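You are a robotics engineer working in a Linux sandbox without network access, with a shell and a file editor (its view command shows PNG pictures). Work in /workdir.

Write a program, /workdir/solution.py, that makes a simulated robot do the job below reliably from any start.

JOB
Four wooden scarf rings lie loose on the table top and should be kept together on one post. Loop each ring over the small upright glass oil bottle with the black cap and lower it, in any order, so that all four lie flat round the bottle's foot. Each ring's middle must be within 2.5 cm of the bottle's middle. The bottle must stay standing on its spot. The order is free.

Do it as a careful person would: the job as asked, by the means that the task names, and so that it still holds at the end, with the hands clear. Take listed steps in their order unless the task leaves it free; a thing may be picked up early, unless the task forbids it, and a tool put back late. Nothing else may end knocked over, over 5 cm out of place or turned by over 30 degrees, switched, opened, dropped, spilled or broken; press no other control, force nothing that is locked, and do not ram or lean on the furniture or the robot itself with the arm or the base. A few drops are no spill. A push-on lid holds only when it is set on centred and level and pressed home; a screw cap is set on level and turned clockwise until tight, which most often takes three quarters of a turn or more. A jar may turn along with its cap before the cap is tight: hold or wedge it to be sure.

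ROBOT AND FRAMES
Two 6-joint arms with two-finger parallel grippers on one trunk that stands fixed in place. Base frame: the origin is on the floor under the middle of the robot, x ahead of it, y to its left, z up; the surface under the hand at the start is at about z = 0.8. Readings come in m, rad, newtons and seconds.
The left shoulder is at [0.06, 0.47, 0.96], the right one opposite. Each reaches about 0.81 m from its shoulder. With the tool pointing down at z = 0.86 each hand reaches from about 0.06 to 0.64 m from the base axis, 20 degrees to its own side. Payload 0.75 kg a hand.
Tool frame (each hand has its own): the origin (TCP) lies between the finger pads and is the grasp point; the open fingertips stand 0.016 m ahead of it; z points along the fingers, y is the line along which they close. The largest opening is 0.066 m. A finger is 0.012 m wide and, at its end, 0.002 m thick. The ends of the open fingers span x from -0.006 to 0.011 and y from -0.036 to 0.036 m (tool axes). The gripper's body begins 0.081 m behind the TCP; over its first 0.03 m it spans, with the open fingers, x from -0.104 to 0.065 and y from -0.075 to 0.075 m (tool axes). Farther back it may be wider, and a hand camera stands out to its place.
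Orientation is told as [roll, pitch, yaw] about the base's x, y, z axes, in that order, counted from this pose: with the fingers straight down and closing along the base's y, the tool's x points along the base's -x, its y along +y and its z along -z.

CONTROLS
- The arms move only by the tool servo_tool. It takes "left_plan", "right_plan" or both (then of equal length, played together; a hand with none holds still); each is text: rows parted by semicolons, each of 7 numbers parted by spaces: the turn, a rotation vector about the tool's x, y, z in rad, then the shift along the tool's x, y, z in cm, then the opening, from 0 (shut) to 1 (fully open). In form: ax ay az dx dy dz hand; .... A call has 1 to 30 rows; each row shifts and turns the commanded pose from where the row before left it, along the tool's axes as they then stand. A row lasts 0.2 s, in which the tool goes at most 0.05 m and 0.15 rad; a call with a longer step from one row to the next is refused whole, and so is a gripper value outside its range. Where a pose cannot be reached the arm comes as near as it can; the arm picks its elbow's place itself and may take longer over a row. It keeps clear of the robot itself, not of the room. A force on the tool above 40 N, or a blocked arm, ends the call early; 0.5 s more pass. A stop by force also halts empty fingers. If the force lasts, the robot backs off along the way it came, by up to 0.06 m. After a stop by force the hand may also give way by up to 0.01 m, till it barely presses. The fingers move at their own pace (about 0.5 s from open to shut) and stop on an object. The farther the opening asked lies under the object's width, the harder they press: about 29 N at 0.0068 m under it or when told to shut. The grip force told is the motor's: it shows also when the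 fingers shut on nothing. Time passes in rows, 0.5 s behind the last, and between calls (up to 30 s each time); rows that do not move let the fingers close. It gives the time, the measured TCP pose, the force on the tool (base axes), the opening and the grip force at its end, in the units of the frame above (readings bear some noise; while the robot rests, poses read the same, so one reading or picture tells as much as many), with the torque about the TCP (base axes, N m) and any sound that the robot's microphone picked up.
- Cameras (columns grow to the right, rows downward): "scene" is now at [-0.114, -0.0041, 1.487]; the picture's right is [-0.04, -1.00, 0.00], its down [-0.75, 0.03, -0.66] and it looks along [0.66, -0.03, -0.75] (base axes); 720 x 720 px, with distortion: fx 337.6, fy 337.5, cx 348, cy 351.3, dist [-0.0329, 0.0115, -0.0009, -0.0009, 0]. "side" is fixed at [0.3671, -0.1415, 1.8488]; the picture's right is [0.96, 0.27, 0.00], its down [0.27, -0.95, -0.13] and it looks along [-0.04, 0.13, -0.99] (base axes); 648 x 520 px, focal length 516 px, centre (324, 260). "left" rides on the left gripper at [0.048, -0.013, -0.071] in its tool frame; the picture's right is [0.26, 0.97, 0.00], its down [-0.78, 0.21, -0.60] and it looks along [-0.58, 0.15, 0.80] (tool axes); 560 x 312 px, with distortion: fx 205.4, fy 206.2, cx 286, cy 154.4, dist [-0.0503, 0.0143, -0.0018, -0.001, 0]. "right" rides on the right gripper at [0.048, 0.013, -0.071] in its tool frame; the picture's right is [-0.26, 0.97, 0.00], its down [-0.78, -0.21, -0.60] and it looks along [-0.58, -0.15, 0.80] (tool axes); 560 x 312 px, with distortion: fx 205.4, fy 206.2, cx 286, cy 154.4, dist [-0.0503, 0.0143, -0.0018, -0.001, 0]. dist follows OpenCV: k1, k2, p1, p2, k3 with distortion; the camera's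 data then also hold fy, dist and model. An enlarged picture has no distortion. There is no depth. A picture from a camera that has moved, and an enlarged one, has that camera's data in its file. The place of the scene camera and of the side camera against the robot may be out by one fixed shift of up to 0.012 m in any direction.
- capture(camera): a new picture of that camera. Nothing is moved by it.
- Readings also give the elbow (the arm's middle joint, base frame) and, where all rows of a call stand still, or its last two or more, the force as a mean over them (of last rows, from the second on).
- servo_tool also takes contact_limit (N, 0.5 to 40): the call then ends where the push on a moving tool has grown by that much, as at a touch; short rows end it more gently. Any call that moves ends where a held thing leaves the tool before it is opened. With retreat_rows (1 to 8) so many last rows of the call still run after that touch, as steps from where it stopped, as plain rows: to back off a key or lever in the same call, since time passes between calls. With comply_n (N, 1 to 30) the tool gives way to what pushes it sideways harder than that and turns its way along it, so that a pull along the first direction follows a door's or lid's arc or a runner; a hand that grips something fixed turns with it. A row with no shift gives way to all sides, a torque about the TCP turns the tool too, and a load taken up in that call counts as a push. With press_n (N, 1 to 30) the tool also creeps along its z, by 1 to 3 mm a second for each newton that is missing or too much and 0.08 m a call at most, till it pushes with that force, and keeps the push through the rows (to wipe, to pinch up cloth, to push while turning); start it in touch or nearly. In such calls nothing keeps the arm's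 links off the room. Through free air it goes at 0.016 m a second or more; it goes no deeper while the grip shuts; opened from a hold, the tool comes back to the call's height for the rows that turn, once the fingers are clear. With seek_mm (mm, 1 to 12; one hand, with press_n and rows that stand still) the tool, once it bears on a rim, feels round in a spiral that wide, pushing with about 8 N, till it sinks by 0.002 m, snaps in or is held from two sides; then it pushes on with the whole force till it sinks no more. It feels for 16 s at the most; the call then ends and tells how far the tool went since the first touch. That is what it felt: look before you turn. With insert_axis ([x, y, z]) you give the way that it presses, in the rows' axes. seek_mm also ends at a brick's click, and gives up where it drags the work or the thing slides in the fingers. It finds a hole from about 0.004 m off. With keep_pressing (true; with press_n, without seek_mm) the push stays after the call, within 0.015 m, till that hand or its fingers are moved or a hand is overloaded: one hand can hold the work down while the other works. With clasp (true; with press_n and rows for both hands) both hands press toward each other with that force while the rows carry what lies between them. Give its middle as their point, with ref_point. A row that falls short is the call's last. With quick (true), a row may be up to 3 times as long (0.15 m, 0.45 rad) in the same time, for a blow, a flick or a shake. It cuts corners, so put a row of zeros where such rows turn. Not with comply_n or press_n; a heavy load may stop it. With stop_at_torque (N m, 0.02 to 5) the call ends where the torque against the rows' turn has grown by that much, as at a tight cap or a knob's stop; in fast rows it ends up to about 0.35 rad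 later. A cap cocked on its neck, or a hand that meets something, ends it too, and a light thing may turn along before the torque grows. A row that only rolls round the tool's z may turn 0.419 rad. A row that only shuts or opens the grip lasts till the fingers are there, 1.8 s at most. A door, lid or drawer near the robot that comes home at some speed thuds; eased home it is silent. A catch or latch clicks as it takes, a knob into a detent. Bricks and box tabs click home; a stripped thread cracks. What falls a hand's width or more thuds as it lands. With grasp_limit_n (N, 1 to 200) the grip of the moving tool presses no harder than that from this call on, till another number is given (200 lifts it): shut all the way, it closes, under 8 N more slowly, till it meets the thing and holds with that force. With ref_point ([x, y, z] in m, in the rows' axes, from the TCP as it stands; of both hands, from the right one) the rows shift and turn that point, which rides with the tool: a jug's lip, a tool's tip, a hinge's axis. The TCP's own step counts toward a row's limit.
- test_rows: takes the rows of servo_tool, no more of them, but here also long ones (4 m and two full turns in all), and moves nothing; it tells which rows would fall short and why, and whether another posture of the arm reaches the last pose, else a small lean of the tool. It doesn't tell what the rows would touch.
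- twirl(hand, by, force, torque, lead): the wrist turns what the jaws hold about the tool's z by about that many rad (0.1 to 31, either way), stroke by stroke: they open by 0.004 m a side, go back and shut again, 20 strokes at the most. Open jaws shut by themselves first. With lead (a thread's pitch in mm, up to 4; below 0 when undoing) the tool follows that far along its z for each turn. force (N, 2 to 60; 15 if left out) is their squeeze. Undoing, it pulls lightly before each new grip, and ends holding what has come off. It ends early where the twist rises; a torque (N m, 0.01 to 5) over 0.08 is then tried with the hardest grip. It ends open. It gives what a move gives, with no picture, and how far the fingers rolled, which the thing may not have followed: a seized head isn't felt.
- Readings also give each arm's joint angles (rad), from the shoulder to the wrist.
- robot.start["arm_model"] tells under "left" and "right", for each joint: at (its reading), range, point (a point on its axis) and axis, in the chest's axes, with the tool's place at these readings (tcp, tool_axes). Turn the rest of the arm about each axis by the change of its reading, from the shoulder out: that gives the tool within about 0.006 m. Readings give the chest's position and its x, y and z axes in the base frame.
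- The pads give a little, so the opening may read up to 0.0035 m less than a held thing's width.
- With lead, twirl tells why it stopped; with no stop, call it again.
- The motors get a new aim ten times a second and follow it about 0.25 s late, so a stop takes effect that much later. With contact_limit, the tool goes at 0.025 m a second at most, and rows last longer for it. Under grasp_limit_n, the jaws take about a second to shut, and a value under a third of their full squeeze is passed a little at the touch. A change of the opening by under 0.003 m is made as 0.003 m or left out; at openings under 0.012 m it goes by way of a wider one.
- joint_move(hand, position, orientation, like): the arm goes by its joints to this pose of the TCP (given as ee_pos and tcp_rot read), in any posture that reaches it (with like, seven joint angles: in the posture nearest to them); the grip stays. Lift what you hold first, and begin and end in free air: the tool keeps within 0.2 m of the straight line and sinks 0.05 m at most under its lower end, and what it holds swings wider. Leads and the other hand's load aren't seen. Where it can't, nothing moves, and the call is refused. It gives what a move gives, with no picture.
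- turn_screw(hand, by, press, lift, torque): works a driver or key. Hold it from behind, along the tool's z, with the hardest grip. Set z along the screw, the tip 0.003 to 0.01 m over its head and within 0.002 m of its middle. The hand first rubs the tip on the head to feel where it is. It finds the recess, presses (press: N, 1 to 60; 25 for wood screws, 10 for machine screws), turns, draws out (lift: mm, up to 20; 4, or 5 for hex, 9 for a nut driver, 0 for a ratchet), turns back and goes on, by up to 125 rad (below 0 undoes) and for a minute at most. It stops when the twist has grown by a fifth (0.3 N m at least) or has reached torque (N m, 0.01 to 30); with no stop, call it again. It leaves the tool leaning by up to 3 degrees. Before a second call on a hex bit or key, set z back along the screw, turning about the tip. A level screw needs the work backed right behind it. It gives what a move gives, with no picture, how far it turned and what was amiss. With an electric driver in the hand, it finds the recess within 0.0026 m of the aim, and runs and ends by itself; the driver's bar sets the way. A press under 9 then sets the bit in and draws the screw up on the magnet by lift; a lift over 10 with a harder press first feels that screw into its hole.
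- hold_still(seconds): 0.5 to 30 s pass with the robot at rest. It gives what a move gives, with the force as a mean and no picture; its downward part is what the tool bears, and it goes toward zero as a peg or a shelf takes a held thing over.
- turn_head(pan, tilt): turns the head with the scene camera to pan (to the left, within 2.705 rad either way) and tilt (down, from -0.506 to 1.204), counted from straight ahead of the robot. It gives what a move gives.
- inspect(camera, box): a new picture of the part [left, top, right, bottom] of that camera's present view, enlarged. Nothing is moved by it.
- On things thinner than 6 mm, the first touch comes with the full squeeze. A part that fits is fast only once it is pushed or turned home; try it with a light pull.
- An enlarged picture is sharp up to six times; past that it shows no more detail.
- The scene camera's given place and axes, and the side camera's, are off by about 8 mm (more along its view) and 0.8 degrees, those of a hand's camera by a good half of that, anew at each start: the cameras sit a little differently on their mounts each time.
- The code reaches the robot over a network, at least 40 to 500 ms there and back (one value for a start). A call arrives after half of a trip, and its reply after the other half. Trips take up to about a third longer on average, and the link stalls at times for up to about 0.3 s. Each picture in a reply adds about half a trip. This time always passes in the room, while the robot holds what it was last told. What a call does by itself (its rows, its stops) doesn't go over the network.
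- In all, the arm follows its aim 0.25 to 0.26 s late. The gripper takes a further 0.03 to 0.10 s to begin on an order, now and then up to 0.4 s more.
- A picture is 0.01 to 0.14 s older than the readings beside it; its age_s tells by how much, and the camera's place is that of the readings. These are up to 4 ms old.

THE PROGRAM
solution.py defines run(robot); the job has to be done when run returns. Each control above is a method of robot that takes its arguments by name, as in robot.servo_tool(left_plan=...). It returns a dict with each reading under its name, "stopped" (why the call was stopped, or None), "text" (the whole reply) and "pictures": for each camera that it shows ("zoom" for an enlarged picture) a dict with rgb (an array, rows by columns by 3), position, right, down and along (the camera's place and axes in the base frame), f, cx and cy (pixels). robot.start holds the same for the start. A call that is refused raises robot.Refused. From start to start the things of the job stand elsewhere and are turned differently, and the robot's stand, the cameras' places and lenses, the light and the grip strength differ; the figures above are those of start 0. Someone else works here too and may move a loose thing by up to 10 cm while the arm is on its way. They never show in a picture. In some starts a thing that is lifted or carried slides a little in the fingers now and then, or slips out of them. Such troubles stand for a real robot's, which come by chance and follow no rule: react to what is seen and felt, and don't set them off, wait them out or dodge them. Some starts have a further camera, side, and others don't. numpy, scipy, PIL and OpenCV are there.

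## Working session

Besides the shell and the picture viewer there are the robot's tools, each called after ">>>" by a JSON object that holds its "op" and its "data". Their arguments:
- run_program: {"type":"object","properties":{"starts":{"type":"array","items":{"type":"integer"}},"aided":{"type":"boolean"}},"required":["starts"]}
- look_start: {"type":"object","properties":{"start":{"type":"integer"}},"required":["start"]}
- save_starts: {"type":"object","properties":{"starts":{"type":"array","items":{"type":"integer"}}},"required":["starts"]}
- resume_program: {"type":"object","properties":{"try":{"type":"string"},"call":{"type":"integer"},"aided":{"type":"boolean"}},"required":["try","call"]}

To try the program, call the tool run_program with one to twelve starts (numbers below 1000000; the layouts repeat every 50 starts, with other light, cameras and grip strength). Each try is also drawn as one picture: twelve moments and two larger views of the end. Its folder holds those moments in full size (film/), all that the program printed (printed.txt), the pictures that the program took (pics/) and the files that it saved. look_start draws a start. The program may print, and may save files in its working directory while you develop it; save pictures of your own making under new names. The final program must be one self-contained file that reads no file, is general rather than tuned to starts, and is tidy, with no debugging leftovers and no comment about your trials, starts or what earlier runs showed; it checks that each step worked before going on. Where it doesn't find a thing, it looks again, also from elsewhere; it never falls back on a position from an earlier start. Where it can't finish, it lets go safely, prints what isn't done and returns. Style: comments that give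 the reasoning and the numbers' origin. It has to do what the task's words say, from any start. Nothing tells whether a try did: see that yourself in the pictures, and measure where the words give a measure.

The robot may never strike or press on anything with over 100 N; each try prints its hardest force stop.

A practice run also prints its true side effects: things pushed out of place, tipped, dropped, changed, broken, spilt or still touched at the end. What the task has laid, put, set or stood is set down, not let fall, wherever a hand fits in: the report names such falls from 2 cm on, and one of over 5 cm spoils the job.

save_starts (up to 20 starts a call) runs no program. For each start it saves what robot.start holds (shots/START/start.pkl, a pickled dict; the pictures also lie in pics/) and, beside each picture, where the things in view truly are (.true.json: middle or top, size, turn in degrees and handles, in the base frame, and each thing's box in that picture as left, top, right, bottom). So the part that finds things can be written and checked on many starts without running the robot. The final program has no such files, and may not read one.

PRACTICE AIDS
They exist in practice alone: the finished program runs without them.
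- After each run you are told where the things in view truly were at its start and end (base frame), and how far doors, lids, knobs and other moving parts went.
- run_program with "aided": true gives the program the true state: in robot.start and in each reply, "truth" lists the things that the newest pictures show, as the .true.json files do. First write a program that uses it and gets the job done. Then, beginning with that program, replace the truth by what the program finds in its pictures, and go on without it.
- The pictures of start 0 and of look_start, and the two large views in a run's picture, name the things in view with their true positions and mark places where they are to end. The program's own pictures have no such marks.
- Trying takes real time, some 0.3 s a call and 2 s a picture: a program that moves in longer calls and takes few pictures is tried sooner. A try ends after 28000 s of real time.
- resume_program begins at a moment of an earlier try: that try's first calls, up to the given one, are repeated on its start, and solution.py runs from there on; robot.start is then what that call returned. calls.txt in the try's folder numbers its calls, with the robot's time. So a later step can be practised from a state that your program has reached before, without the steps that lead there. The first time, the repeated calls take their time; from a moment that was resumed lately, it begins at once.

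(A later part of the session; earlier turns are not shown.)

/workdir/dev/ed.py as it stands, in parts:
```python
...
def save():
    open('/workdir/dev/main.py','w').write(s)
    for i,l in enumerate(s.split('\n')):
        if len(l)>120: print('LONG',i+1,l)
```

>>> {"op": "run_program", "data": {"starts": [36,37,50,54,55,56,57,58,60,61,63,64]}}

```text
start 36: the program ran to its end; ended at 198 s after 177 calls; force stops 0; side effects: none; picture: runs/031_start36/film.png
truly, at the start (base frame, m): wooden scarf ring middle [0.4, 0.233, 0.803], turned 56.0 degrees; sorting table top [0.805, 0.475, 0.8], turned -90.0 degrees; wooden scarf ring middle [0.386, -0.223, 0.803], turned -165.0 degrees; wooden scarf ring middle [0.372, -0.032, 0.803], turned 124.0 degrees; wooden scarf ring middle [0.249, 0.111, 0.803], turned -13.0 degrees; lid middle [0.475, 0.07, 0.874], turned -90.0 degrees; oil dropper bottle middle [0.475, 0.07, 0.84], turned -90.0 degrees
truly, at the end (base frame, m): wooden scarf ring middle [0.477, 0.074, 0.824], turned 127.0 degrees; sorting table top [0.805, 0.475, 0.8], turned -90.0 degrees; wooden scarf ring middle [0.478, 0.072, 0.803], turned -146.0 degrees; wooden scarf ring middle [0.474, 0.073, 0.817], turned 32.0 degrees; wooden scarf ring middle [0.477, 0.072, 0.81], turned 1.0 degrees; lid middle [0.476, 0.072, 0.874], turned -89.0 degrees
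truly, parts that move: middle table drawer slides from 0 (shut) to 300 (open) mm: 0 at the start, 0 to 0 on the way, 0 at the end
Done: the four rings lie flat round the foot of the standing bottle.

start 37: the program ran to its end; ended at 246 s after 173 calls; force stops 0; side effects: none; picture: runs/031_start37/film.png
truly, at the start (base frame, m): wooden scarf ring middle [0.51, 0.163, 0.803], turned 30.0 degrees; sorting table top [0.805, 0.425, 0.8], turned -90.0 degrees; wooden scarf ring middle [0.438, -0.276, 0.803], turned 40.0 degrees; wooden scarf ring middle [0.285, -0.084, 0.803], turned 60.0 degrees; wooden scarf ring middle [0.311, 0.207, 0.803], turned -159.0 degrees; lid middle [0.475, 0.02, 0.874], turned -90.0 degrees; oil dropper bottle middle [0.475, 0.02, 0.84], turned -90.0 degrees
truly, at the end (base frame, m): wooden scarf ring middle [0.477, 0.02, 0.824], turned 25.0 degrees; sorting table top [0.805, 0.425, 0.8], turned -90.0 degrees; wooden scarf ring middle [0.477, 0.021, 0.81], turned 60.0 degrees; wooden scarf ring middle [0.477, 0.021, 0.817], turned 63.0 degrees; wooden scarf ring middle [0.475, 0.02, 0.803], turned -153.0 degrees; square scarf middle [0.718, 0.64, 0.814], its own corners [[0.471, 0.883, 0.814], [0.477, 0.402, 0.814], [0.963, 0.393, 0.815], [0.965, 0.888, 0.814]], 97% lying open; pressing mat middle [0.717, 0.64, 0.806], turned -90.0 degrees
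Done: the four rings lie flat round the foot of the standing bottle.

start 50: the program ran to its end; ended at 207 s after 176 calls; force stops 0; side effects: none; picture: runs/031_start50/film.png
truly, at the start (base frame, m): wooden scarf ring middle [0.418, 0.232, 0.803], turned -87.0 degrees; sorting table top [0.805, 0.375, 0.8], turned -90.0 degrees; wooden scarf ring middle [0.487, -0.313, 0.803], turned 115.0 degrees; wooden scarf ring middle [0.27, -0.044, 0.803], turned 6.0 degrees; wooden scarf ring middle [0.295, 0.117, 0.803], turned -43.0 degrees; lid middle [0.475, -0.03, 0.874], turned -90.0 degrees; oil dropper bottle middle [0.475, -0.03, 0.84], turned -90.0 degrees
truly, at the end (base frame, m): wooden scarf ring middle [0.476, -0.028, 0.81], turned -94.0 degrees; sorting table top [0.805, 0.375, 0.8], turned -90.0 degrees; wooden scarf ring middle [0.477, -0.027, 0.817], turned 149.0 degrees; wooden scarf ring middle [0.478, -0.029, 0.824], turned 0.0 degrees; wooden scarf ring middle [0.478, -0.029, 0.803], turned -34.0 degrees; square scarf middle [0.717, 0.59, 0.814], its own corners [[0.471, 0.833, 0.814], [0.477, 0.352, 0.814], [0.962, 0.344, 0.815], [0.965, 0.838, 0.814]], 97% lying open; pressing mat middle [0.717, 0.59, 0.806], turned -90.0 degrees
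truly, parts that move: right table drawer slides from 0 (shut) to 300 (open) mm: 0 at the start, 0 to 0 on the way, 0 at the end
Done: the four rings lie flat round the foot of the standing bottle.

start 54: the program ran to its end; ended at 192 s after 174 calls; force stops 0; side effects: none; picture: runs/031_start54/film.png
truly, at the start (base frame, m): wooden scarf ring middle [0.315, 0.147, 0.803], turned -8.0 degrees; sorting table top [0.805, 0.375, 0.8], turned -90.0 degrees; wooden scarf ring middle [0.561, -0.23, 0.803], turned -35.0 degrees; wooden scarf ring middle [0.312, -0.256, 0.803], turned 17.0 degrees; wooden scarf ring middle [0.303, 0.246, 0.803], turned 119.0 degrees; lid middle [0.475, -0.03, 0.874], turned -90.0 degrees; oil dropper bottle middle [0.475, -0.03, 0.84], turned -90.0 degrees; right table drawer middle [0.388, -0.162, 0.676], slid to 0.0 (shut 0.0, open 0.3); middle table drawer middle [0.388, 0.375, 0.676], slid to 0.0 (shut 0.0, open 0.3)
truly, at the end (base frame, m): wooden scarf ring middle [0.475, -0.03, 0.817], turned -7.0 degrees; sorting table top [0.805, 0.375, 0.8], turned -90.0 degrees; wooden scarf ring middle [0.477, -0.03, 0.824], turned -31.0 degrees; wooden scarf ring middle [0.476, -0.031, 0.81], turned 29.0 degrees; wooden scarf ring middle [0.475, -0.031, 0.803], turned 112.0 degrees; middle table drawer middle [0.388, 0.375, 0.676], slid to 0.0 (shut 0.0, open 0.3); square scarf middle [0.717, 0.59, 0.814], its own corners [[0.471, 0.833, 0.814], [0.477, 0.352, 0.814], [0.962, 0.344, 0.815], [0.965, 0.838, 0.814]], 97% lying open; pressing mat middle [0.717, 0.59, 0.806], turned -90.0 degrees
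truly, parts that move: right table drawer slides from 0 (shut) to 300 (open) mm: 0 at the start, 0 to 0 on the way, 0 at the end; middle table drawer slides from 0 (shut) to 300 (open) mm: 0 at the start, 0 to 0 on the way, 0 at the end
Done: the four rings lie flat round the foot of the standing bottle.

start 55: the program ran to its end; ended at 250 s after 178 calls; force stops 0; side effects: none; picture: runs/031_start55/film.png
truly, at the start (base frame, m): wooden scarf ring middle [0.483, 0.128, 0.803], turned 112.0 degrees; sorting table top [0.855, 0.425, 0.8], turned -90.0 degrees; wooden scarf ring middle [0.552, -0.239, 0.803], turned 54.0 degrees; wooden scarf ring middle [0.336, -0.002, 0.803], turned 18.0 degrees; wooden scarf ring middle [0.328, 0.111, 0.803], turned -50.0 degrees; lid middle [0.525, 0.02, 0.874], turned -90.0 degrees; oil dropper bottle middle [0.525, 0.02, 0.84], turned -90.0 degrees; right table drawer middle [0.438, -0.112, 0.676], slid to 0.0 (shut 0.0, open 0.3)
truly, at the end (base frame, m): wooden scarf ring middle [0.528, 0.016, 0.817], turned 117.0 degrees; sorting table top [0.855, 0.425, 0.8], turned -90.0 degrees; wooden scarf ring middle [0.526, 0.018, 0.81], turned 60.0 degrees; wooden scarf ring middle [0.527, 0.019, 0.824], turned -1.0 degrees; wooden scarf ring middle [0.527, 0.018, 0.803], turned -33.0 degrees; middle table drawer middle [0.439, 0.425, 0.676], slid to 0.0 (shut 0.0, open 0.3)
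truly, parts that move: right table drawer slides from 0 (shut) to 300 (open) mm: 0 at the start, 0 to 0 on the way, 0 at the end; middle table drawer slides from 0 (shut) to 300 (open) mm: 0 at the start, 0 to 0 on the way, 0 at the end
Done: the four rings lie flat round the foot of the standing bottle.

start 56: the program ran to its end; ended at 202 s after 180 calls; force stops 0; side effects: none; picture: runs/031_start56/film.png
truly, at the start (base frame, m): wooden scarf ring middle [0.448, 0.224, 0.803], turned 3.0 degrees; sorting table top [0.805, 0.425, 0.8], turned -90.0 degrees; wooden scarf ring middle [0.447, -0.303, 0.803], turned -166.0 degrees; wooden scarf ring middle [0.321, -0.235, 0.803], turned -106.0 degrees; wooden scarf ring middle [0.404, 0.116, 0.803], turned -106.0 degrees; lid middle [0.475, 0.02, 0.874], turned -90.0 degrees; oil dropper bottle middle [0.475, 0.02, 0.84], turned -90.0 degrees
truly, at the end (base frame, m): wooden scarf ring middle [0.476, 0.02, 0.817], turned -2.0 degrees; sorting table top [0.805, 0.425, 0.8], turned -90.0 degrees; wooden scarf ring middle [0.476, 0.018, 0.81], turned -150.0 degrees; wooden scarf ring middle [0.477, 0.018, 0.803], turned -85.0 degrees; wooden scarf ring middle [0.475, 0.021, 0.824], turned -124.0 degrees; square scarf middle [0.718, 0.64, 0.814], its own corners [[0.471, 0.883, 0.814], [0.477, 0.402, 0.814], [0.963, 0.393, 0.815], [0.965, 0.888, 0.814]], 97% lying open; pressing mat middle [0.717, 0.64, 0.806], turned -90.0 degrees
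Done: the four rings lie flat round the foot of the standing bottle.

start 57: the program ran to its end; ended at 187 s after 173 calls; force stops 0; side effects: none; picture: runs/031_start57/film.png
truly, at the start (base frame, m): wooden scarf ring middle [0.455, 0.137, 0.803], turned -171.0 degrees; sorting table top [0.805, 0.425, 0.8], turned -90.0 degrees; wooden scarf ring middle [0.362, -0.136, 0.803], turned 179.0 degrees; wooden scarf ring middle [0.451, -0.077, 0.803], turned 157.0 degrees; wooden scarf ring middle [0.298, 0.23, 0.803], turned 8.0 degrees; lid middle [0.475, 0.02, 0.874], turned -90.0 degrees; oil dropper bottle middle [0.475, 0.02, 0.84], turned -90.0 degrees
truly, at the end (base frame, m): wooden scarf ring middle [0.475, 0.02, 0.817], turned 177.0 degrees; sorting table top [0.805, 0.425, 0.8], turned -90.0 degrees; wooden scarf ring middle [0.477, 0.019, 0.81], turned -179.0 degrees; wooden scarf ring middle [0.474, 0.022, 0.824], turned 150.0 degrees; wooden scarf ring middle [0.477, 0.02, 0.803], turned -5.0 degrees; square scarf middle [0.717, 0.64, 0.814], its own corners [[0.471, 0.883, 0.814], [0.477, 0.402, 0.814], [0.962, 0.394, 0.815], [0.965, 0.888, 0.814]], 97% lying open
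Done: the four rings lie flat round the foot of the standing bottle.

start 58: the program ran to its end; ended at 275 s after 174 calls; force stops 0; side effects: none; picture: runs/031_start58/film.png
truly, at the start (base frame, m): wooden scarf ring middle [0.415, 0.177, 0.803], turned -28.0 degrees; sorting table top [0.805, 0.375, 0.8], turned -90.0 degrees; wooden scarf ring middle [0.473, -0.318, 0.803], turned -129.0 degrees; wooden scarf ring middle [0.314, -0.243, 0.803], turned -67.0 degrees; wooden scarf ring middle [0.364, 0.036, 0.803], turned -170.0 degrees; lid middle [0.475, -0.03, 0.874], turned -90.0 degrees; oil dropper bottle middle [0.475, -0.03, 0.84], turned -90.0 degrees
truly, at the end (base frame, m): wooden scarf ring middle [0.476, -0.03, 0.817], turned -39.0 degrees; sorting table top [0.805, 0.375, 0.8], turned -90.0 degrees; wooden scarf ring middle [0.478, -0.03, 0.81], turned -92.0 degrees; wooden scarf ring middle [0.476, -0.031, 0.803], turned -60.0 degrees; wooden scarf ring middle [0.476, -0.029, 0.824], turned -158.0 degrees; square scarf middle [0.718, 0.59, 0.814], its own corners [[0.471, 0.833, 0.814], [0.477, 0.352, 0.814], [0.963, 0.343, 0.815], [0.965, 0.838, 0.814]], 97% lying open; pressing mat middle [0.717, 0.59, 0.806], turned -90.0 degrees
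Done: the four rings lie flat round the foot of the standing bottle.

start 60: the program ran to its end; ended at 269 s after 178 calls; force stops 0; side effects: none; picture: runs/031_start60/film.png
truly, at the start (base frame, m): wooden scarf ring middle [0.534, 0.218, 0.803], turned 101.0 degrees; sorting table top [0.805, 0.425, 0.8], turned -90.0 degrees; wooden scarf ring middle [0.309, -0.216, 0.803], turned 52.0 degrees; wooden scarf ring middle [0.364, -0.047, 0.803], turned -112.0 degrees; wooden scarf ring middle [0.28, 0.134, 0.803], turned -121.0 degrees; lid middle [0.475, 0.02, 0.874], turned -90.0 degrees; oil dropper bottle middle [0.475, 0.02, 0.84], turned -90.0 degrees
truly, at the end (base frame, m): wooden scarf ring middle [0.477, 0.019, 0.824], turned 85.0 degrees; sorting table top [0.805, 0.425, 0.8], turned -90.0 degrees; wooden scarf ring middle [0.476, 0.019, 0.803], turned 63.0 degrees; wooden scarf ring middle [0.476, 0.019, 0.817], turned -112.0 degrees; wooden scarf ring middle [0.476, 0.02, 0.81], turned -125.0 degrees; square scarf middle [0.717, 0.64, 0.814], its own corners [[0.471, 0.883, 0.814], [0.477, 0.402, 0.814], [0.962, 0.394, 0.815], [0.965, 0.888, 0.814]], 97% lying open; pressing mat middle [0.717, 0.64, 0.806], turned -90.0 degrees
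Done: the four rings lie flat round the foot of the standing bottle.

start 61: the program ran to its end; ended at 291 s after 239 calls; force stops 0; side effects: none; picture: runs/031_start61/film.png
truly, at the start (base frame, m): wooden scarf ring middle [0.485, 0.219, 0.803], turned -176.0 degrees; sorting table top [0.855, 0.475, 0.8], turned -90.0 degrees; wooden scarf ring middle [0.575, -0.067, 0.803], turned -104.0 degrees; wooden scarf ring middle [0.341, -0.191, 0.803], turned 50.0 degrees; wooden scarf ring middle [0.342, 0.058, 0.803], turned 74.0 degrees; lid middle [0.525, 0.07, 0.874], turned -90.0 degrees; oil dropper bottle middle [0.525, 0.07, 0.84], turned -90.0 degrees; right table drawer middle [0.438, -0.062, 0.676], slid to 0.0 (shut 0.0, open 0.3)
truly, at the end (base frame, m): wooden scarf ring middle [0.525, 0.071, 0.803], turned -175.0 degrees; sorting table top [0.855, 0.475, 0.8], turned -90.0 degrees; wooden scarf ring middle [0.525, 0.071, 0.824], turned -54.0 degrees; wooden scarf ring middle [0.525, 0.07, 0.817], turned 95.0 degrees; wooden scarf ring middle [0.526, 0.072, 0.81], turned 98.0 degrees; middle table drawer middle [0.438, 0.475, 0.676], slid to 0.0 (shut 0.0, open 0.3)
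truly, parts that move: right table drawer slides from 0 (shut) to 300 (open) mm: 0 at the start, 0 to 0 on the way, 0 at the end; middle table drawer slides from 0 (shut) to 300 (open) mm: 0 at the start, 0 to 0 on the way, 0 at the end
Done: the four rings lie flat round the foot of the standing bottle.

start 63: the program ran to its end; ended at 208 s after 187 calls; force stops 0; side effects: none; picture: runs/031_start63/film.png
truly, at the start (base frame, m): wooden scarf ring middle [0.572, 0.246, 0.803], turned 122.0 degrees; sorting table top [0.805, 0.475, 0.8], turned -90.0 degrees; wooden scarf ring middle [0.424, -0.214, 0.803], turned -117.0 degrees; wooden scarf ring middle [0.294, -0.041, 0.803], turned -38.0 degrees; wooden scarf ring middle [0.249, 0.11, 0.803], turned 94.0 degrees; lid middle [0.475, 0.07, 0.874], turned -90.0 degrees; oil dropper bottle middle [0.475, 0.07, 0.84], turned -90.0 degrees
truly, at the end (base frame, m): wooden scarf ring middle [0.477, 0.07, 0.817], turned -56.0 degrees; sorting table top [0.805, 0.475, 0.8], turned -90.0 degrees; wooden scarf ring middle [0.478, 0.073, 0.81], turned -112.0 degrees; wooden scarf ring middle [0.475, 0.069, 0.824], turned 91.0 degrees; wooden scarf ring middle [0.475, 0.07, 0.803], turned 120.0 degrees; lid middle [0.476, 0.071, 0.874], turned -89.0 degrees
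truly, parts that move: middle table drawer slides from 0 (shut) to 300 (open) mm: 0 at the start, 0 to 0 on the way, 0 at the end
Done: the four rings lie flat round the foot of the standing bottle.

start 64: the program ran to its end; ended at 235 s after 201 calls; force stops 0; side effects: none; picture: runs/031_start64/film.png
truly, at the start (base frame, m): wooden scarf ring middle [0.566, 0.222, 0.803], turned -80.0 degrees; sorting table top [0.855, 0.475, 0.8], turned -90.0 degrees; wooden scarf ring middle [0.487, -0.212, 0.803], turned 85.0 degrees; wooden scarf ring middle [0.377, -0.093, 0.803], turned -126.0 degrees; wooden scarf ring middle [0.327, 0.137, 0.803], turned -29.0 degrees; lid middle [0.525, 0.07, 0.874], turned -90.0 degrees; oil dropper bottle middle [0.525, 0.07, 0.84], turned -90.0 degrees; right table drawer middle [0.438, -0.062, 0.676], slid to 0.0 (shut 0.0, open 0.3)
truly, at the end (base frame, m): wooden scarf ring middle [0.524, 0.072, 0.81], turned -88.0 degrees; sorting table top [0.855, 0.475, 0.8], turned -90.0 degrees; wooden scarf ring middle [0.525, 0.071, 0.824], turned 122.0 degrees; wooden scarf ring middle [0.528, 0.07, 0.817], turned -119.0 degrees; wooden scarf ring middle [0.527, 0.07, 0.803], turned -27.0 degrees; middle table drawer middle [0.438, 0.475, 0.676], slid to 0.0 (shut 0.0, open 0.3)
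truly, parts that move: right table drawer slides from 0 (shut) to 300 (open) mm: 0 at the start, 0 to 0 on the way, 0 at the end; middle table drawer slides from 0 (shut) to 300 (open) mm: 0 at the start, 0 to 0 on the way, 0 at the end
Done: the four rings lie flat round the foot of the standing bottle.
```

```bash
cd /workdir; python3 dev/h7.py 'runs/031*'; grep -h "Starting afresh" runs/031*/printed.txt | sort | uniq -c; for d in runs/031*; do echo $d $(grep '  survey' $d/full.txt | sed -n '2p' | cut -c1-40) $(grep '  survey' $d/full.txt | tail -1); done
```

```text
run n hand elbow errz errin off_before top_after dbottle dsurvey gripy heldz
031_start36 4 R [ 1.   1.4  1.3 -2.   0.3  0.7  0.9  0.1  4.8]
031_start50 3 R [ 1.4  0.7  0.2 -0.8  0.3  0.8  1.1 -1.   3.8]
031_start55 2 R [ 1.1 -2.8 -1.5 -2.6 -1.6  0.  -0.8  0.2  5.8]
031_start55 3 L [ 1.1  3.8  2.9 -3.   0.2  2.3  1.8  0.8  4.8]
031_start63 2 R [ 1.   2.7  2.2 -2.7  2.5  1.3  1.9 -0.2  5.3]
48
1 12 errz [-0.7  0.2  1.5] off before [-2.3 -1.  -0.4] after [-2.  -1.2  0.4  0.8] dbottle [-0.5  0.4  1.   1.1]
2 12 errz [-2.8 -0.6  1.5] off before [-3.  -1.7 -0.6] after [-3.1 -1.3  1.5  2.5] dbottle [-0.4  0.2  0.8  1.3]
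3 12 errz [-1.8  0.4  2.2] off before [-3.8 -1.2  0. ] after [-3.  -1.3  0.4  0.5] dbottle [-0.3  0.3  1.4  2.3]
4 12 errz [-1.6 -0.1  1.5] off before [-2.2 -1.7 -0.5] after [-2.3 -1.   0.1  0.3] dbottle [-0.2  0.1  0.7  0.7]
runs/031_start36 survey [0.4766 0.0669 0.8004] [[0.246, survey [0.4777 0.0677 0.8004] [] stacked 4 [-0.6 0.8 0. ] 0.5
runs/031_start37 survey [0.4749 0.0239 0.8003] [[0.281, survey [0.4745 0.0236 0.8004] [] stacked 4 [-0.1 1. 0. ] 0.4
runs/031_start50 survey [ 0.4759 -0.035 0.8003] [[0.2 survey [ 0.4772 -0.0337 0.8003] [] stacked 4 [ 0.1 -1.2 0. ] 1.1
runs/031_start54 survey [ 0.4782 -0.0282 0.8003] [[0.3 survey [ 0.4778 -0.0281 0.8004] [] stacked 4 [ 0.2 -0.2 0. ] 0.7
runs/031_start55 survey [0.5289 0.0198 0.8002] [[0.335, survey [0.5293 0.0181 0.8004] [] stacked 4 [-1.4 0.2 0. ] 0.5
runs/031_start56 survey [0.4744 0.0178 0.8003] [[0.4, 0 survey [0.4745 0.0176 0.8004] [] stacked 4 [-1.6 2. 0. ] 0.6
runs/031_start57 survey [0.4746 0.0194 0.8003] [[0.359, survey [0.4748 0.0193 0.8003] [] stacked 4 [-2.5 0.5 0. ] 0.8
runs/031_start58 survey [ 0.4732 -0.0297 0.7995] [[0.3 survey [ 0.4734 -0.0298 0.7995] [] stacked 4 [-0.6 1.9 0. ] 0.9
runs/031_start60 survey [0.476 0.021 0.7997] [[0.283, survey [0.4768 0.021 0.7995] [] stacked 4 [0. 0.3 0. ] 0.2
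runs/031_start61 survey [0.525 0.0697 0.8002] [[0.336, survey [0.525 0.0696 0.8003] [] stacked 4 [-1.4 1.6 0. ] 0.3
runs/031_start63 survey [0.4773 0.068 0.7998] [[0.293, survey [0.4784 0.0694 0.7997] [] stacked 4 [-2.5 -0.9 0. ] 1.0
runs/031_start64 survey [0.5257 0.0679 0.8003] [[0.373, survey [0.5253 0.0676 0.8004] [] stacked 4 [-1.6 1.3 0. ] 0.7
```

View /workdir/runs/031_start61/film.png

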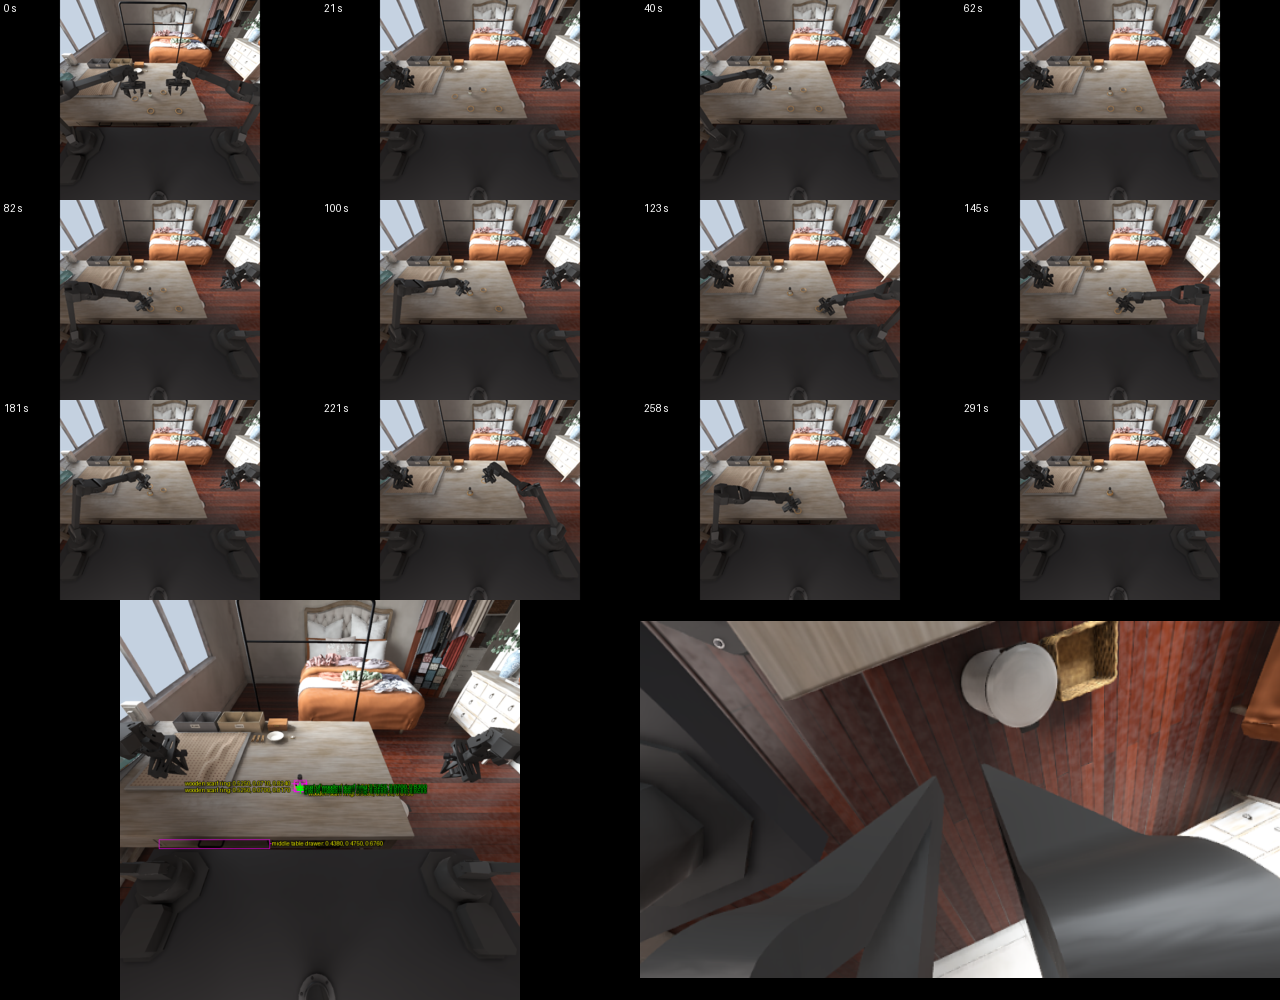

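```bash
cd /workdir; ls runs/031_start61/pics | tail -8; cat > dev/ends.py <<'E'
import glob,sys,os
from PIL import Image,ImageDraw
ds=sorted(sum((glob.glob(p) for p in sys.argv[2:]),[]))
W=300; n=len(ds); cols=6 if n>10 else 5
rows=-(-n//cols)
im=Image.new('RGB',(cols*W,rows*W))
for k,d in enumerate(ds):
    z=sorted(glob.glob(d+'/pics/*zoom*.png'))
    import json
    # last zoom of a hand camera
    pick=None
    for p in z[::-1]:
        j=json.load(open(p[:-4]+'.json'))
        if j['position'][2]<1.3: pick=p;break
    t=Image.open(pick).convert('RGB'); t.thumbnail((W,W))
    im.paste(t,((k%cols)*W,(k//cols)*W)); ImageDraw.Draw(im).text(((k%cols)*W+4,(k//cols)*W+4),os.path.basename(d),fill=(255,0,0))
im.save(sys.argv[1])
E
python3 dev/ends.py /tmp/ends31.png 'runs/031*'
```

```text
268_zoom.json
268_zoom.png
269_zoom.json
269_zoom.png
270_zoom.json
270_zoom.png
271_zoom.json
271_zoom.png
```

View /tmp/ends31.png

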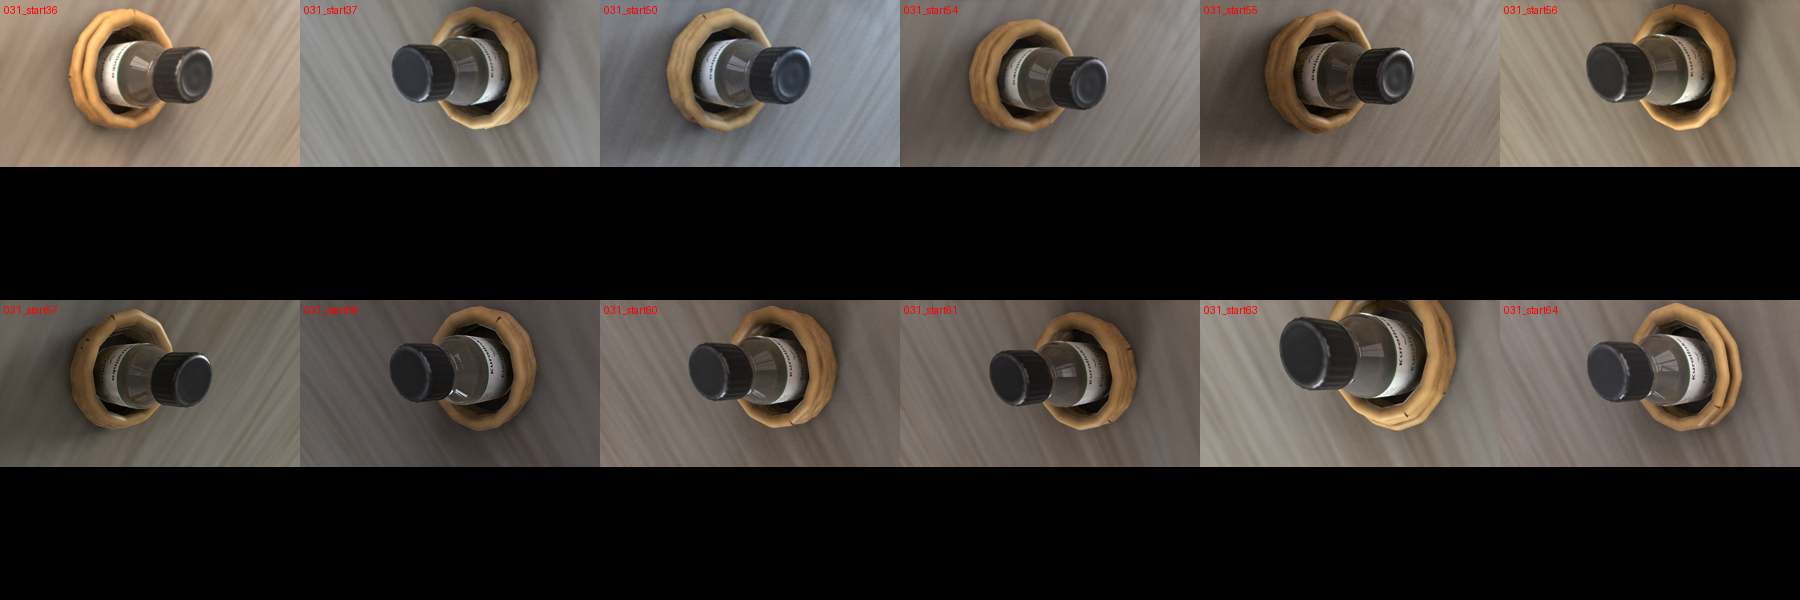

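>>> {"op": "run_program", "data": {"starts": [1065,2166,3267,4368,5469,6570,7671,8772,9874,10975,21076,31177]}}

```text
start 1065: the program ran to its end; ended at 257 s after 180 calls; force stops 0; side effects: none; picture: runs/032_start1065/film.png
truly, at the start (base frame, m): wooden scarf ring middle [0.495, 0.236, 0.803], turned -21.0 degrees; sorting table top [0.805, 0.425, 0.8], turned -90.0 degrees; wooden scarf ring middle [0.313, -0.256, 0.803], turned -29.0 degrees; wooden scarf ring middle [0.466, -0.147, 0.803], turned -48.0 degrees; wooden scarf ring middle [0.337, 0.07, 0.803], turned -135.0 degrees; lid middle [0.475, 0.02, 0.874], turned -90.0 degrees; oil dropper bottle middle [0.475, 0.02, 0.84], turned -90.0 degrees; right table drawer middle [0.388, -0.112, 0.676], slid to 0.0 (shut 0.0, open 0.3)
truly, at the end (base frame, m): wooden scarf ring middle [0.476, 0.021, 0.824], turned -28.0 degrees; sorting table top [0.805, 0.425, 0.8], turned -90.0 degrees; wooden scarf ring middle [0.476, 0.02, 0.803], turned -27.0 degrees; wooden scarf ring middle [0.475, 0.024, 0.817], turned -34.0 degrees; wooden scarf ring middle [0.476, 0.021, 0.81], turned -123.0 degrees; middle table drawer middle [0.388, 0.425, 0.676], slid to 0.0 (shut 0.0, open 0.3); square scarf middle [0.717, 0.64, 0.814], its own corners [[0.471, 0.883, 0.814], [0.477, 0.402, 0.814], [0.962, 0.394, 0.815], [0.965, 0.888, 0.814]], 97% lying open
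truly, parts that move: right table drawer slides from 0 (shut) to 300 (open) mm: 0 at the start, 0 to 0 on the way, 0 at the end; middle table drawer slides from 0 (shut) to 300 (open) mm: 0 at the start, 0 to 0 on the way, 0 at the end
Done: the four rings lie flat round the foot of the standing bottle.

start 2166: the program ran to its end; ended at 190 s after 173 calls; force stops 0; side effects: none; picture: runs/032_start2166/film.png
truly, at the start (base frame, m): wooden scarf ring middle [0.489, 0.15, 0.803], turned -44.0 degrees; wooden scarf ring middle [0.495, -0.189, 0.803], turned 146.0 degrees; wooden scarf ring middle [0.322, -0.184, 0.803], turned -179.0 degrees; wooden scarf ring middle [0.34, 0.072, 0.803], turned 97.0 degrees; lid middle [0.475, 0.07, 0.874], turned -90.0 degrees; oil dropper bottle middle [0.475, 0.07, 0.84], turned -90.0 degrees; right table drawer middle [0.388, -0.062, 0.676], slid to 0.0 (shut 0.0, open 0.3)
truly, at the end (base frame, m): wooden scarf ring middle [0.476, 0.069, 0.824], turned -29.0 degrees; sorting table top [0.805, 0.475, 0.8], turned -90.0 degrees; wooden scarf ring middle [0.475, 0.071, 0.817], turned 154.0 degrees; wooden scarf ring middle [0.476, 0.071, 0.803], turned -176.0 degrees; wooden scarf ring middle [0.476, 0.071, 0.81], turned 88.0 degrees; lid middle [0.475, 0.07, 0.874], turned -90.0 degrees
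truly, parts that move: right table drawer slides from 0 (shut) to 300 (open) mm: 0 at the start, 0 to 0 on the way, 0 at the end
Done: the four rings lie flat round the foot of the standing bottle.

start 3267: the program ran to its end; ended at 218 s after 168 calls; force stops 0; side effects: none; picture: runs/032_start3267/film.png
truly, at the start (base frame, m): wooden scarf ring middle [0.574, 0.209, 0.803], turned 130.0 degrees; sorting table top [0.855, 0.375, 0.8], turned -90.0 degrees; wooden scarf ring middle [0.433, -0.222, 0.803], turned 87.0 degrees; wooden scarf ring middle [0.321, -0.144, 0.803], turned -159.0 degrees; wooden scarf ring middle [0.331, 0.079, 0.803], turned 176.0 degrees; lid middle [0.525, -0.03, 0.874], turned -90.0 degrees; oil dropper bottle middle [0.525, -0.03, 0.84], turned -90.0 degrees; left table drawer middle [0.438, 0.912, 0.676], slid to 0.0 (shut 0.0, open 0.3)
truly, at the end (base frame, m): wooden scarf ring middle [0.524, -0.031, 0.803], turned 176.0 degrees; sorting table top [0.855, 0.375, 0.8], turned -90.0 degrees; wooden scarf ring middle [0.523, -0.033, 0.81], turned 83.0 degrees; wooden scarf ring middle [0.524, -0.03, 0.817], turned 177.0 degrees; wooden scarf ring middle [0.523, -0.029, 0.824], turned 116.0 degrees; middle table drawer middle [0.438, 0.375, 0.676], slid to 0.0 (shut 0.0, open 0.3)
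truly, parts that move: left table drawer slides from 0 (shut) to 300 (open) mm: 0 at the start, 0 to 0 on the way, 0 at the end; middle table drawer slides from 0 (shut) to 300 (open) mm: 0 at the start, 0 to 0 on the way, 0 at the end; right table drawer slides from 0 (shut) to 300 (open) mm: 0 at the start, 0 to 0 on the way, 0 at the end
Done: the four rings lie flat round the foot of the standing bottle.

start 4368: the program ran to its end; ended at 206 s after 181 calls; force stops 0; side effects: none; picture: runs/032_start4368/film.png
truly, at the start (base frame, m): wooden scarf ring middle [0.403, 0.354, 0.803], turned 45.0 degrees; sorting table top [0.805, 0.475, 0.8], turned -90.0 degrees; wooden scarf ring middle [0.52, -0.07, 0.803], turned -7.0 degrees; wooden scarf ring middle [0.294, -0.154, 0.803], turned -166.0 degrees; wooden scarf ring middle [0.329, 0.155, 0.803], turned 100.0 degrees; lid middle [0.475, 0.07, 0.874], turned -90.0 degrees; oil dropper bottle middle [0.475, 0.07, 0.84], turned -90.0 degrees
truly, at the end (base frame, m): wooden scarf ring middle [0.476, 0.07, 0.803], turned 31.0 degrees; sorting table top [0.805, 0.475, 0.8], turned -90.0 degrees; wooden scarf ring middle [0.477, 0.071, 0.824], turned 4.0 degrees; wooden scarf ring middle [0.476, 0.071, 0.81], turned -174.0 degrees; wooden scarf ring middle [0.475, 0.071, 0.817], turned 118.0 degrees
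Done: the four rings lie flat round the foot of the standing bottle.

start 5469: the program ran to its end; ended at 226 s after 156 calls; force stops 0; side effects: none; picture: runs/032_start5469/film.png
truly, at the start (base frame, m): wooden scarf ring middle [0.457, 0.233, 0.803], turned -168.0 degrees; sorting table top [0.805, 0.375, 0.8], turned -90.0 degrees; wooden scarf ring middle [0.562, -0.265, 0.803], turned 74.0 degrees; wooden scarf ring middle [0.297, -0.045, 0.803], turned 138.0 degrees; wooden scarf ring middle [0.242, 0.107, 0.803], turned 34.0 degrees; lid middle [0.475, -0.03, 0.874], turned -90.0 degrees; oil dropper bottle middle [0.475, -0.03, 0.84], turned -90.0 degrees
truly, at the end (base frame, m): wooden scarf ring middle [0.473, -0.03, 0.81], turned 173.0 degrees; sorting table top [0.805, 0.375, 0.8], turned -90.0 degrees; wooden scarf ring middle [0.477, -0.029, 0.824], turned 91.0 degrees; wooden scarf ring middle [0.475, -0.029, 0.817], turned 119.0 degrees; wooden scarf ring middle [0.475, -0.031, 0.803], turned 54.0 degrees; square scarf middle [0.718, 0.59, 0.814], its own corners [[0.471, 0.833, 0.814], [0.477, 0.352, 0.814], [0.963, 0.343, 0.815], [0.965, 0.838, 0.814]], 97% lying open; pressing mat middle [0.717, 0.59, 0.806], turned -90.0 degrees
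truly, parts that move: right table drawer slides from 0 (shut) to 300 (open) mm: 0 at the start, 0 to 0 on the way, 0 at the end; middle table drawer slides from 0 (shut) to 300 (open) mm: 0 at the start, 0 to 0 on the way, 0 at the end
Done: the four rings lie flat round the foot of the standing bottle.

start 6570: the program ran to its end; ended at 207 s after 178 calls; force stops 0; side effects: none; picture: runs/032_start6570/film.png
truly, at the start (base frame, m): wooden scarf ring middle [0.298, 0.211, 0.803], turned -45.0 degrees; sorting table top [0.805, 0.475, 0.8], turned -90.0 degrees; wooden scarf ring middle [0.501, -0.206, 0.803], turned -77.0 degrees; wooden scarf ring middle [0.376, 0.067, 0.803], turned -94.0 degrees; wooden scarf ring middle [0.306, 0.324, 0.803], turned 112.0 degrees; lid middle [0.475, 0.07, 0.874], turned -90.0 degrees; oil dropper bottle middle [0.475, 0.07, 0.84], turned -90.0 degrees; right table drawer middle [0.388, -0.062, 0.676], slid to 0.0 (shut 0.0, open 0.3)
truly, at the end (base frame, m): wooden scarf ring middle [0.475, 0.072, 0.81], turned -30.0 degrees; sorting table top [0.805, 0.475, 0.8], turned -90.0 degrees; wooden scarf ring middle [0.477, 0.071, 0.817], turned -51.0 degrees; wooden scarf ring middle [0.476, 0.071, 0.824], turned -122.0 degrees; wooden scarf ring middle [0.477, 0.071, 0.803], turned 90.0 degrees; middle table drawer middle [0.388, 0.475, 0.676], slid to 0.0 (shut 0.0, open 0.3); lid middle [0.476, 0.071, 0.874], turned -90.0 degrees
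truly, parts that move: right table drawer slides from 0 (shut) to 300 (open) mm: 0 at the start, 0 to 0 on the way, 0 at the end; middle table drawer slides from 0 (shut) to 300 (open) mm: 0 at the start, 0 to 0 on the way, 0 at the end
Done: the four rings lie flat round the foot of the standing bottle.

start 7671: the program ran to its end; ended at 224 s after 174 calls; force stops 0; side effects: none; picture: runs/032_start7671/film.png
truly, at the start (base frame, m): wooden scarf ring middle [0.481, 0.11, 0.803], turned -19.0 degrees; sorting table top [0.805, 0.375, 0.8], turned -90.0 degrees; wooden scarf ring middle [0.485, -0.23, 0.803], turned -56.0 degrees; wooden scarf ring middle [0.338, -0.011, 0.803], turned -1.0 degrees; wooden scarf ring middle [0.348, 0.241, 0.803], turned -106.0 degrees; lid middle [0.475, -0.03, 0.874], turned -90.0 degrees; oil dropper bottle middle [0.475, -0.03, 0.84], turned -90.0 degrees
truly, at the end (base frame, m): wooden scarf ring middle [0.475, -0.03, 0.817], turned 0.0 degrees; sorting table top [0.805, 0.375, 0.8], turned -90.0 degrees; wooden scarf ring middle [0.477, -0.029, 0.81], turned -29.0 degrees; wooden scarf ring middle [0.475, -0.03, 0.824], turned -36.0 degrees; wooden scarf ring middle [0.477, -0.029, 0.803], turned -124.0 degrees; square scarf middle [0.717, 0.59, 0.814], its own corners [[0.471, 0.833, 0.814], [0.477, 0.352, 0.814], [0.962, 0.344, 0.815], [0.965, 0.838, 0.814]], 97% lying open; pressing mat middle [0.717, 0.59, 0.806], turned -90.0 degrees
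Done: the four rings lie flat round the foot of the standing bottle.

start 8772: the program ran to its end; ended at 222 s after 179 calls; force stops 0; side effects: none; picture: runs/032_start8772/film.png
truly, at the start (base frame, m): wooden scarf ring middle [0.458, 0.191, 0.803], turned 155.0 degrees; sorting table top [0.805, 0.425, 0.8], turned -90.0 degrees; wooden scarf ring middle [0.51, -0.08, 0.803], turned 24.0 degrees; wooden scarf ring middle [0.366, -0.22, 0.803], turned -146.0 degrees; wooden scarf ring middle [0.237, 0.07, 0.803], turned -26.0 degrees; lid middle [0.475, 0.02, 0.874], turned -90.0 degrees; oil dropper bottle middle [0.475, 0.02, 0.84], turned -90.0 degrees
truly, at the end (base frame, m): wooden scarf ring middle [0.475, 0.021, 0.817], turned 149.0 degrees; sorting table top [0.805, 0.425, 0.8], turned -90.0 degrees; wooden scarf ring middle [0.474, 0.021, 0.824], turned -1.0 degrees; wooden scarf ring middle [0.477, 0.021, 0.803], turned -151.0 degrees; wooden scarf ring middle [0.477, 0.02, 0.81], turned -2.0 degrees; square scarf middle [0.717, 0.64, 0.814], its own corners [[0.471, 0.883, 0.814], [0.477, 0.402, 0.814], [0.962, 0.394, 0.815], [0.965, 0.888, 0.814]], 97% lying open
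truly, parts that move: middle table drawer slides from 0 (shut) to 300 (open) mm: 0 at the start, 0 to 0 on the way, 0 at the end
Done: the four rings lie flat round the foot of the standing bottle.

start 9874: the program ran to its end; ended at 192 s after 174 calls; force stops 0; side effects: none; picture: runs/032_start9874/film.png
truly, at the start (base frame, m): wooden scarf ring middle [0.404, 0.292, 0.803], turned 1.0 degrees; sorting table top [0.805, 0.425, 0.8], turned -90.0 degrees; wooden scarf ring middle [0.403, -0.209, 0.803], turned 90.0 degrees; wooden scarf ring middle [0.387, -0.009, 0.803], turned 26.0 degrees; wooden scarf ring middle [0.278, 0.104, 0.803], turned -78.0 degrees; lid middle [0.475, 0.02, 0.874], turned -90.0 degrees; oil dropper bottle middle [0.475, 0.02, 0.84], turned -90.0 degrees; right table drawer middle [0.388, -0.112, 0.676], slid to 0.0 (shut 0.0, open 0.3); middle table drawer middle [0.388, 0.425, 0.676], slid to 0.0 (shut 0.0, open 0.3)
truly, at the end (base frame, m): wooden scarf ring middle [0.477, 0.018, 0.803], turned -34.0 degrees; sorting table top [0.805, 0.425, 0.8], turned -90.0 degrees; wooden scarf ring middle [0.478, 0.018, 0.81], turned 90.0 degrees; wooden scarf ring middle [0.48, 0.019, 0.824], turned 33.0 degrees; wooden scarf ring middle [0.478, 0.018, 0.817], turned -65.0 degrees; middle table drawer middle [0.388, 0.425, 0.676], slid to 0.0 (shut 0.0, open 0.3); square scarf middle [0.717, 0.64, 0.814], its own corners [[0.471, 0.883, 0.814], [0.477, 0.402, 0.814], [0.962, 0.394, 0.815], [0.965, 0.888, 0.814]], 97% lying open
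truly, parts that move: right table drawer slides from 0 (shut) to 300 (open) mm: 0 at the start, 0 to 0 on the way, 0 at the end; middle table drawer slides from 0 (shut) to 300 (open) mm: 0 at the start, 0 to 0 on the way, 0 at the end
Done: the four rings lie flat round the foot of the standing bottle.

start 10975: the program ran to its end; ended at 257 s after 177 calls; force stops 0; side effects: none; picture: runs/032_start10975/film.png
truly, at the start (base frame, m): wooden scarf ring middle [0.299, 0.28, 0.803], turned 109.0 degrees; sorting table top [0.805, 0.425, 0.8], turned -90.0 degrees; wooden scarf ring middle [0.468, -0.306, 0.803], turned -148.0 degrees; wooden scarf ring middle [0.279, -0.146, 0.803], turned 166.0 degrees; wooden scarf ring middle [0.469, 0.179, 0.803], turned -145.0 degrees; lid middle [0.475, 0.02, 0.874], turned -90.0 degrees; oil dropper bottle middle [0.475, 0.02, 0.84], turned -90.0 degrees
truly, at the end (base frame, m): wooden scarf ring middle [0.476, 0.021, 0.803], turned 84.0 degrees; sorting table top [0.805, 0.425, 0.8], turned -90.0 degrees; wooden scarf ring middle [0.478, 0.018, 0.817], turned -118.0 degrees; wooden scarf ring middle [0.478, 0.02, 0.81], turned 148.0 degrees; wooden scarf ring middle [0.477, 0.018, 0.824], turned -152.0 degrees; square scarf middle [0.717, 0.64, 0.814], its own corners [[0.471, 0.883, 0.814], [0.477, 0.402, 0.814], [0.962, 0.394, 0.815], [0.965, 0.888, 0.814]], 97% lying open; pressing mat middle [0.717, 0.64, 0.806], turned -90.0 degrees
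Done: the four rings lie flat round the foot of the standing bottle.

start 21076: the program ran to its end; ended at 280 s after 174 calls; force stops 0; side effects: none; picture: runs/032_start21076/film.png
truly, at the start (base frame, m): wooden scarf ring middle [0.481, 0.254, 0.803], turned -137.0 degrees; sorting table top [0.805, 0.425, 0.8], turned -90.0 degrees; wooden scarf ring middle [0.554, -0.212, 0.803], turned -67.0 degrees; wooden scarf ring middle [0.449, -0.147, 0.803], turned 174.0 degrees; wooden scarf ring middle [0.305, 0.269, 0.803], turned 24.0 degrees; lid middle [0.475, 0.02, 0.874], turned -90.0 degrees; oil dropper bottle middle [0.475, 0.02, 0.84], turned -90.0 degrees
truly, at the end (base frame, m): wooden scarf ring middle [0.476, 0.021, 0.81], turned -152.0 degrees; sorting table top [0.805, 0.425, 0.8], turned -90.0 degrees; wooden scarf ring middle [0.479, 0.022, 0.824], turned -57.0 degrees; wooden scarf ring middle [0.479, 0.024, 0.817], turned -176.0 degrees; wooden scarf ring middle [0.476, 0.021, 0.803], turned 30.0 degrees; square scarf middle [0.717, 0.64, 0.814], its own corners [[0.471, 0.883, 0.814], [0.477, 0.402, 0.814], [0.962, 0.394, 0.815], [0.965, 0.888, 0.814]], 97% lying open
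Done: the four rings lie flat round the foot of the standing bottle.

start 31177: the program ran to its end; ended at 288 s after 182 calls; force stops 0; side effects: none; picture: runs/032_start31177/film.png
truly, at the start (base frame, m): wooden scarf ring middle [0.575, 0.31, 0.803], turned -98.0 degrees; sorting table top [0.855, 0.425, 0.8], turned -90.0 degrees; wooden scarf ring middle [0.463, -0.22, 0.803], turned -25.0 degrees; wooden scarf ring middle [0.352, -0.192, 0.803], turned 47.0 degrees; wooden scarf ring middle [0.299, 0.269, 0.803], turned -175.0 degrees; lid middle [0.525, 0.02, 0.874], turned -90.0 degrees; oil dropper bottle middle [0.525, 0.02, 0.84], turned -90.0 degrees; left table drawer middle [0.439, 0.962, 0.676], slid to 0.0 (shut 0.0, open 0.3)
truly, at the end (base frame, m): wooden scarf ring middle [0.525, 0.019, 0.824], turned -123.0 degrees; sorting table top [0.855, 0.425, 0.8], turned -90.0 degrees; wooden scarf ring middle [0.528, 0.02, 0.817], turned 0.0 degrees; wooden scarf ring middle [0.527, 0.02, 0.81], turned 61.0 degrees; wooden scarf ring middle [0.525, 0.02, 0.803], turned 177.0 degrees; middle table drawer middle [0.439, 0.425, 0.676], slid to 0.0 (shut 0.0, open 0.3)
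truly, parts that move: left table drawer slides from 0 (shut) to 300 (open) mm: 0 at the start, 0 to 0 on the way, 0 at the end; middle table drawer slides from 0 (shut) to 300 (open) mm: 0 at the start, 0 to 0 on the way, 0 at the end; right table drawer slides from 0 (shut) to 300 (open) mm: 0 at the start, 0 to 0 on the way, 0 at the end
Done: the four rings lie flat round the foot of the standing bottle.
```

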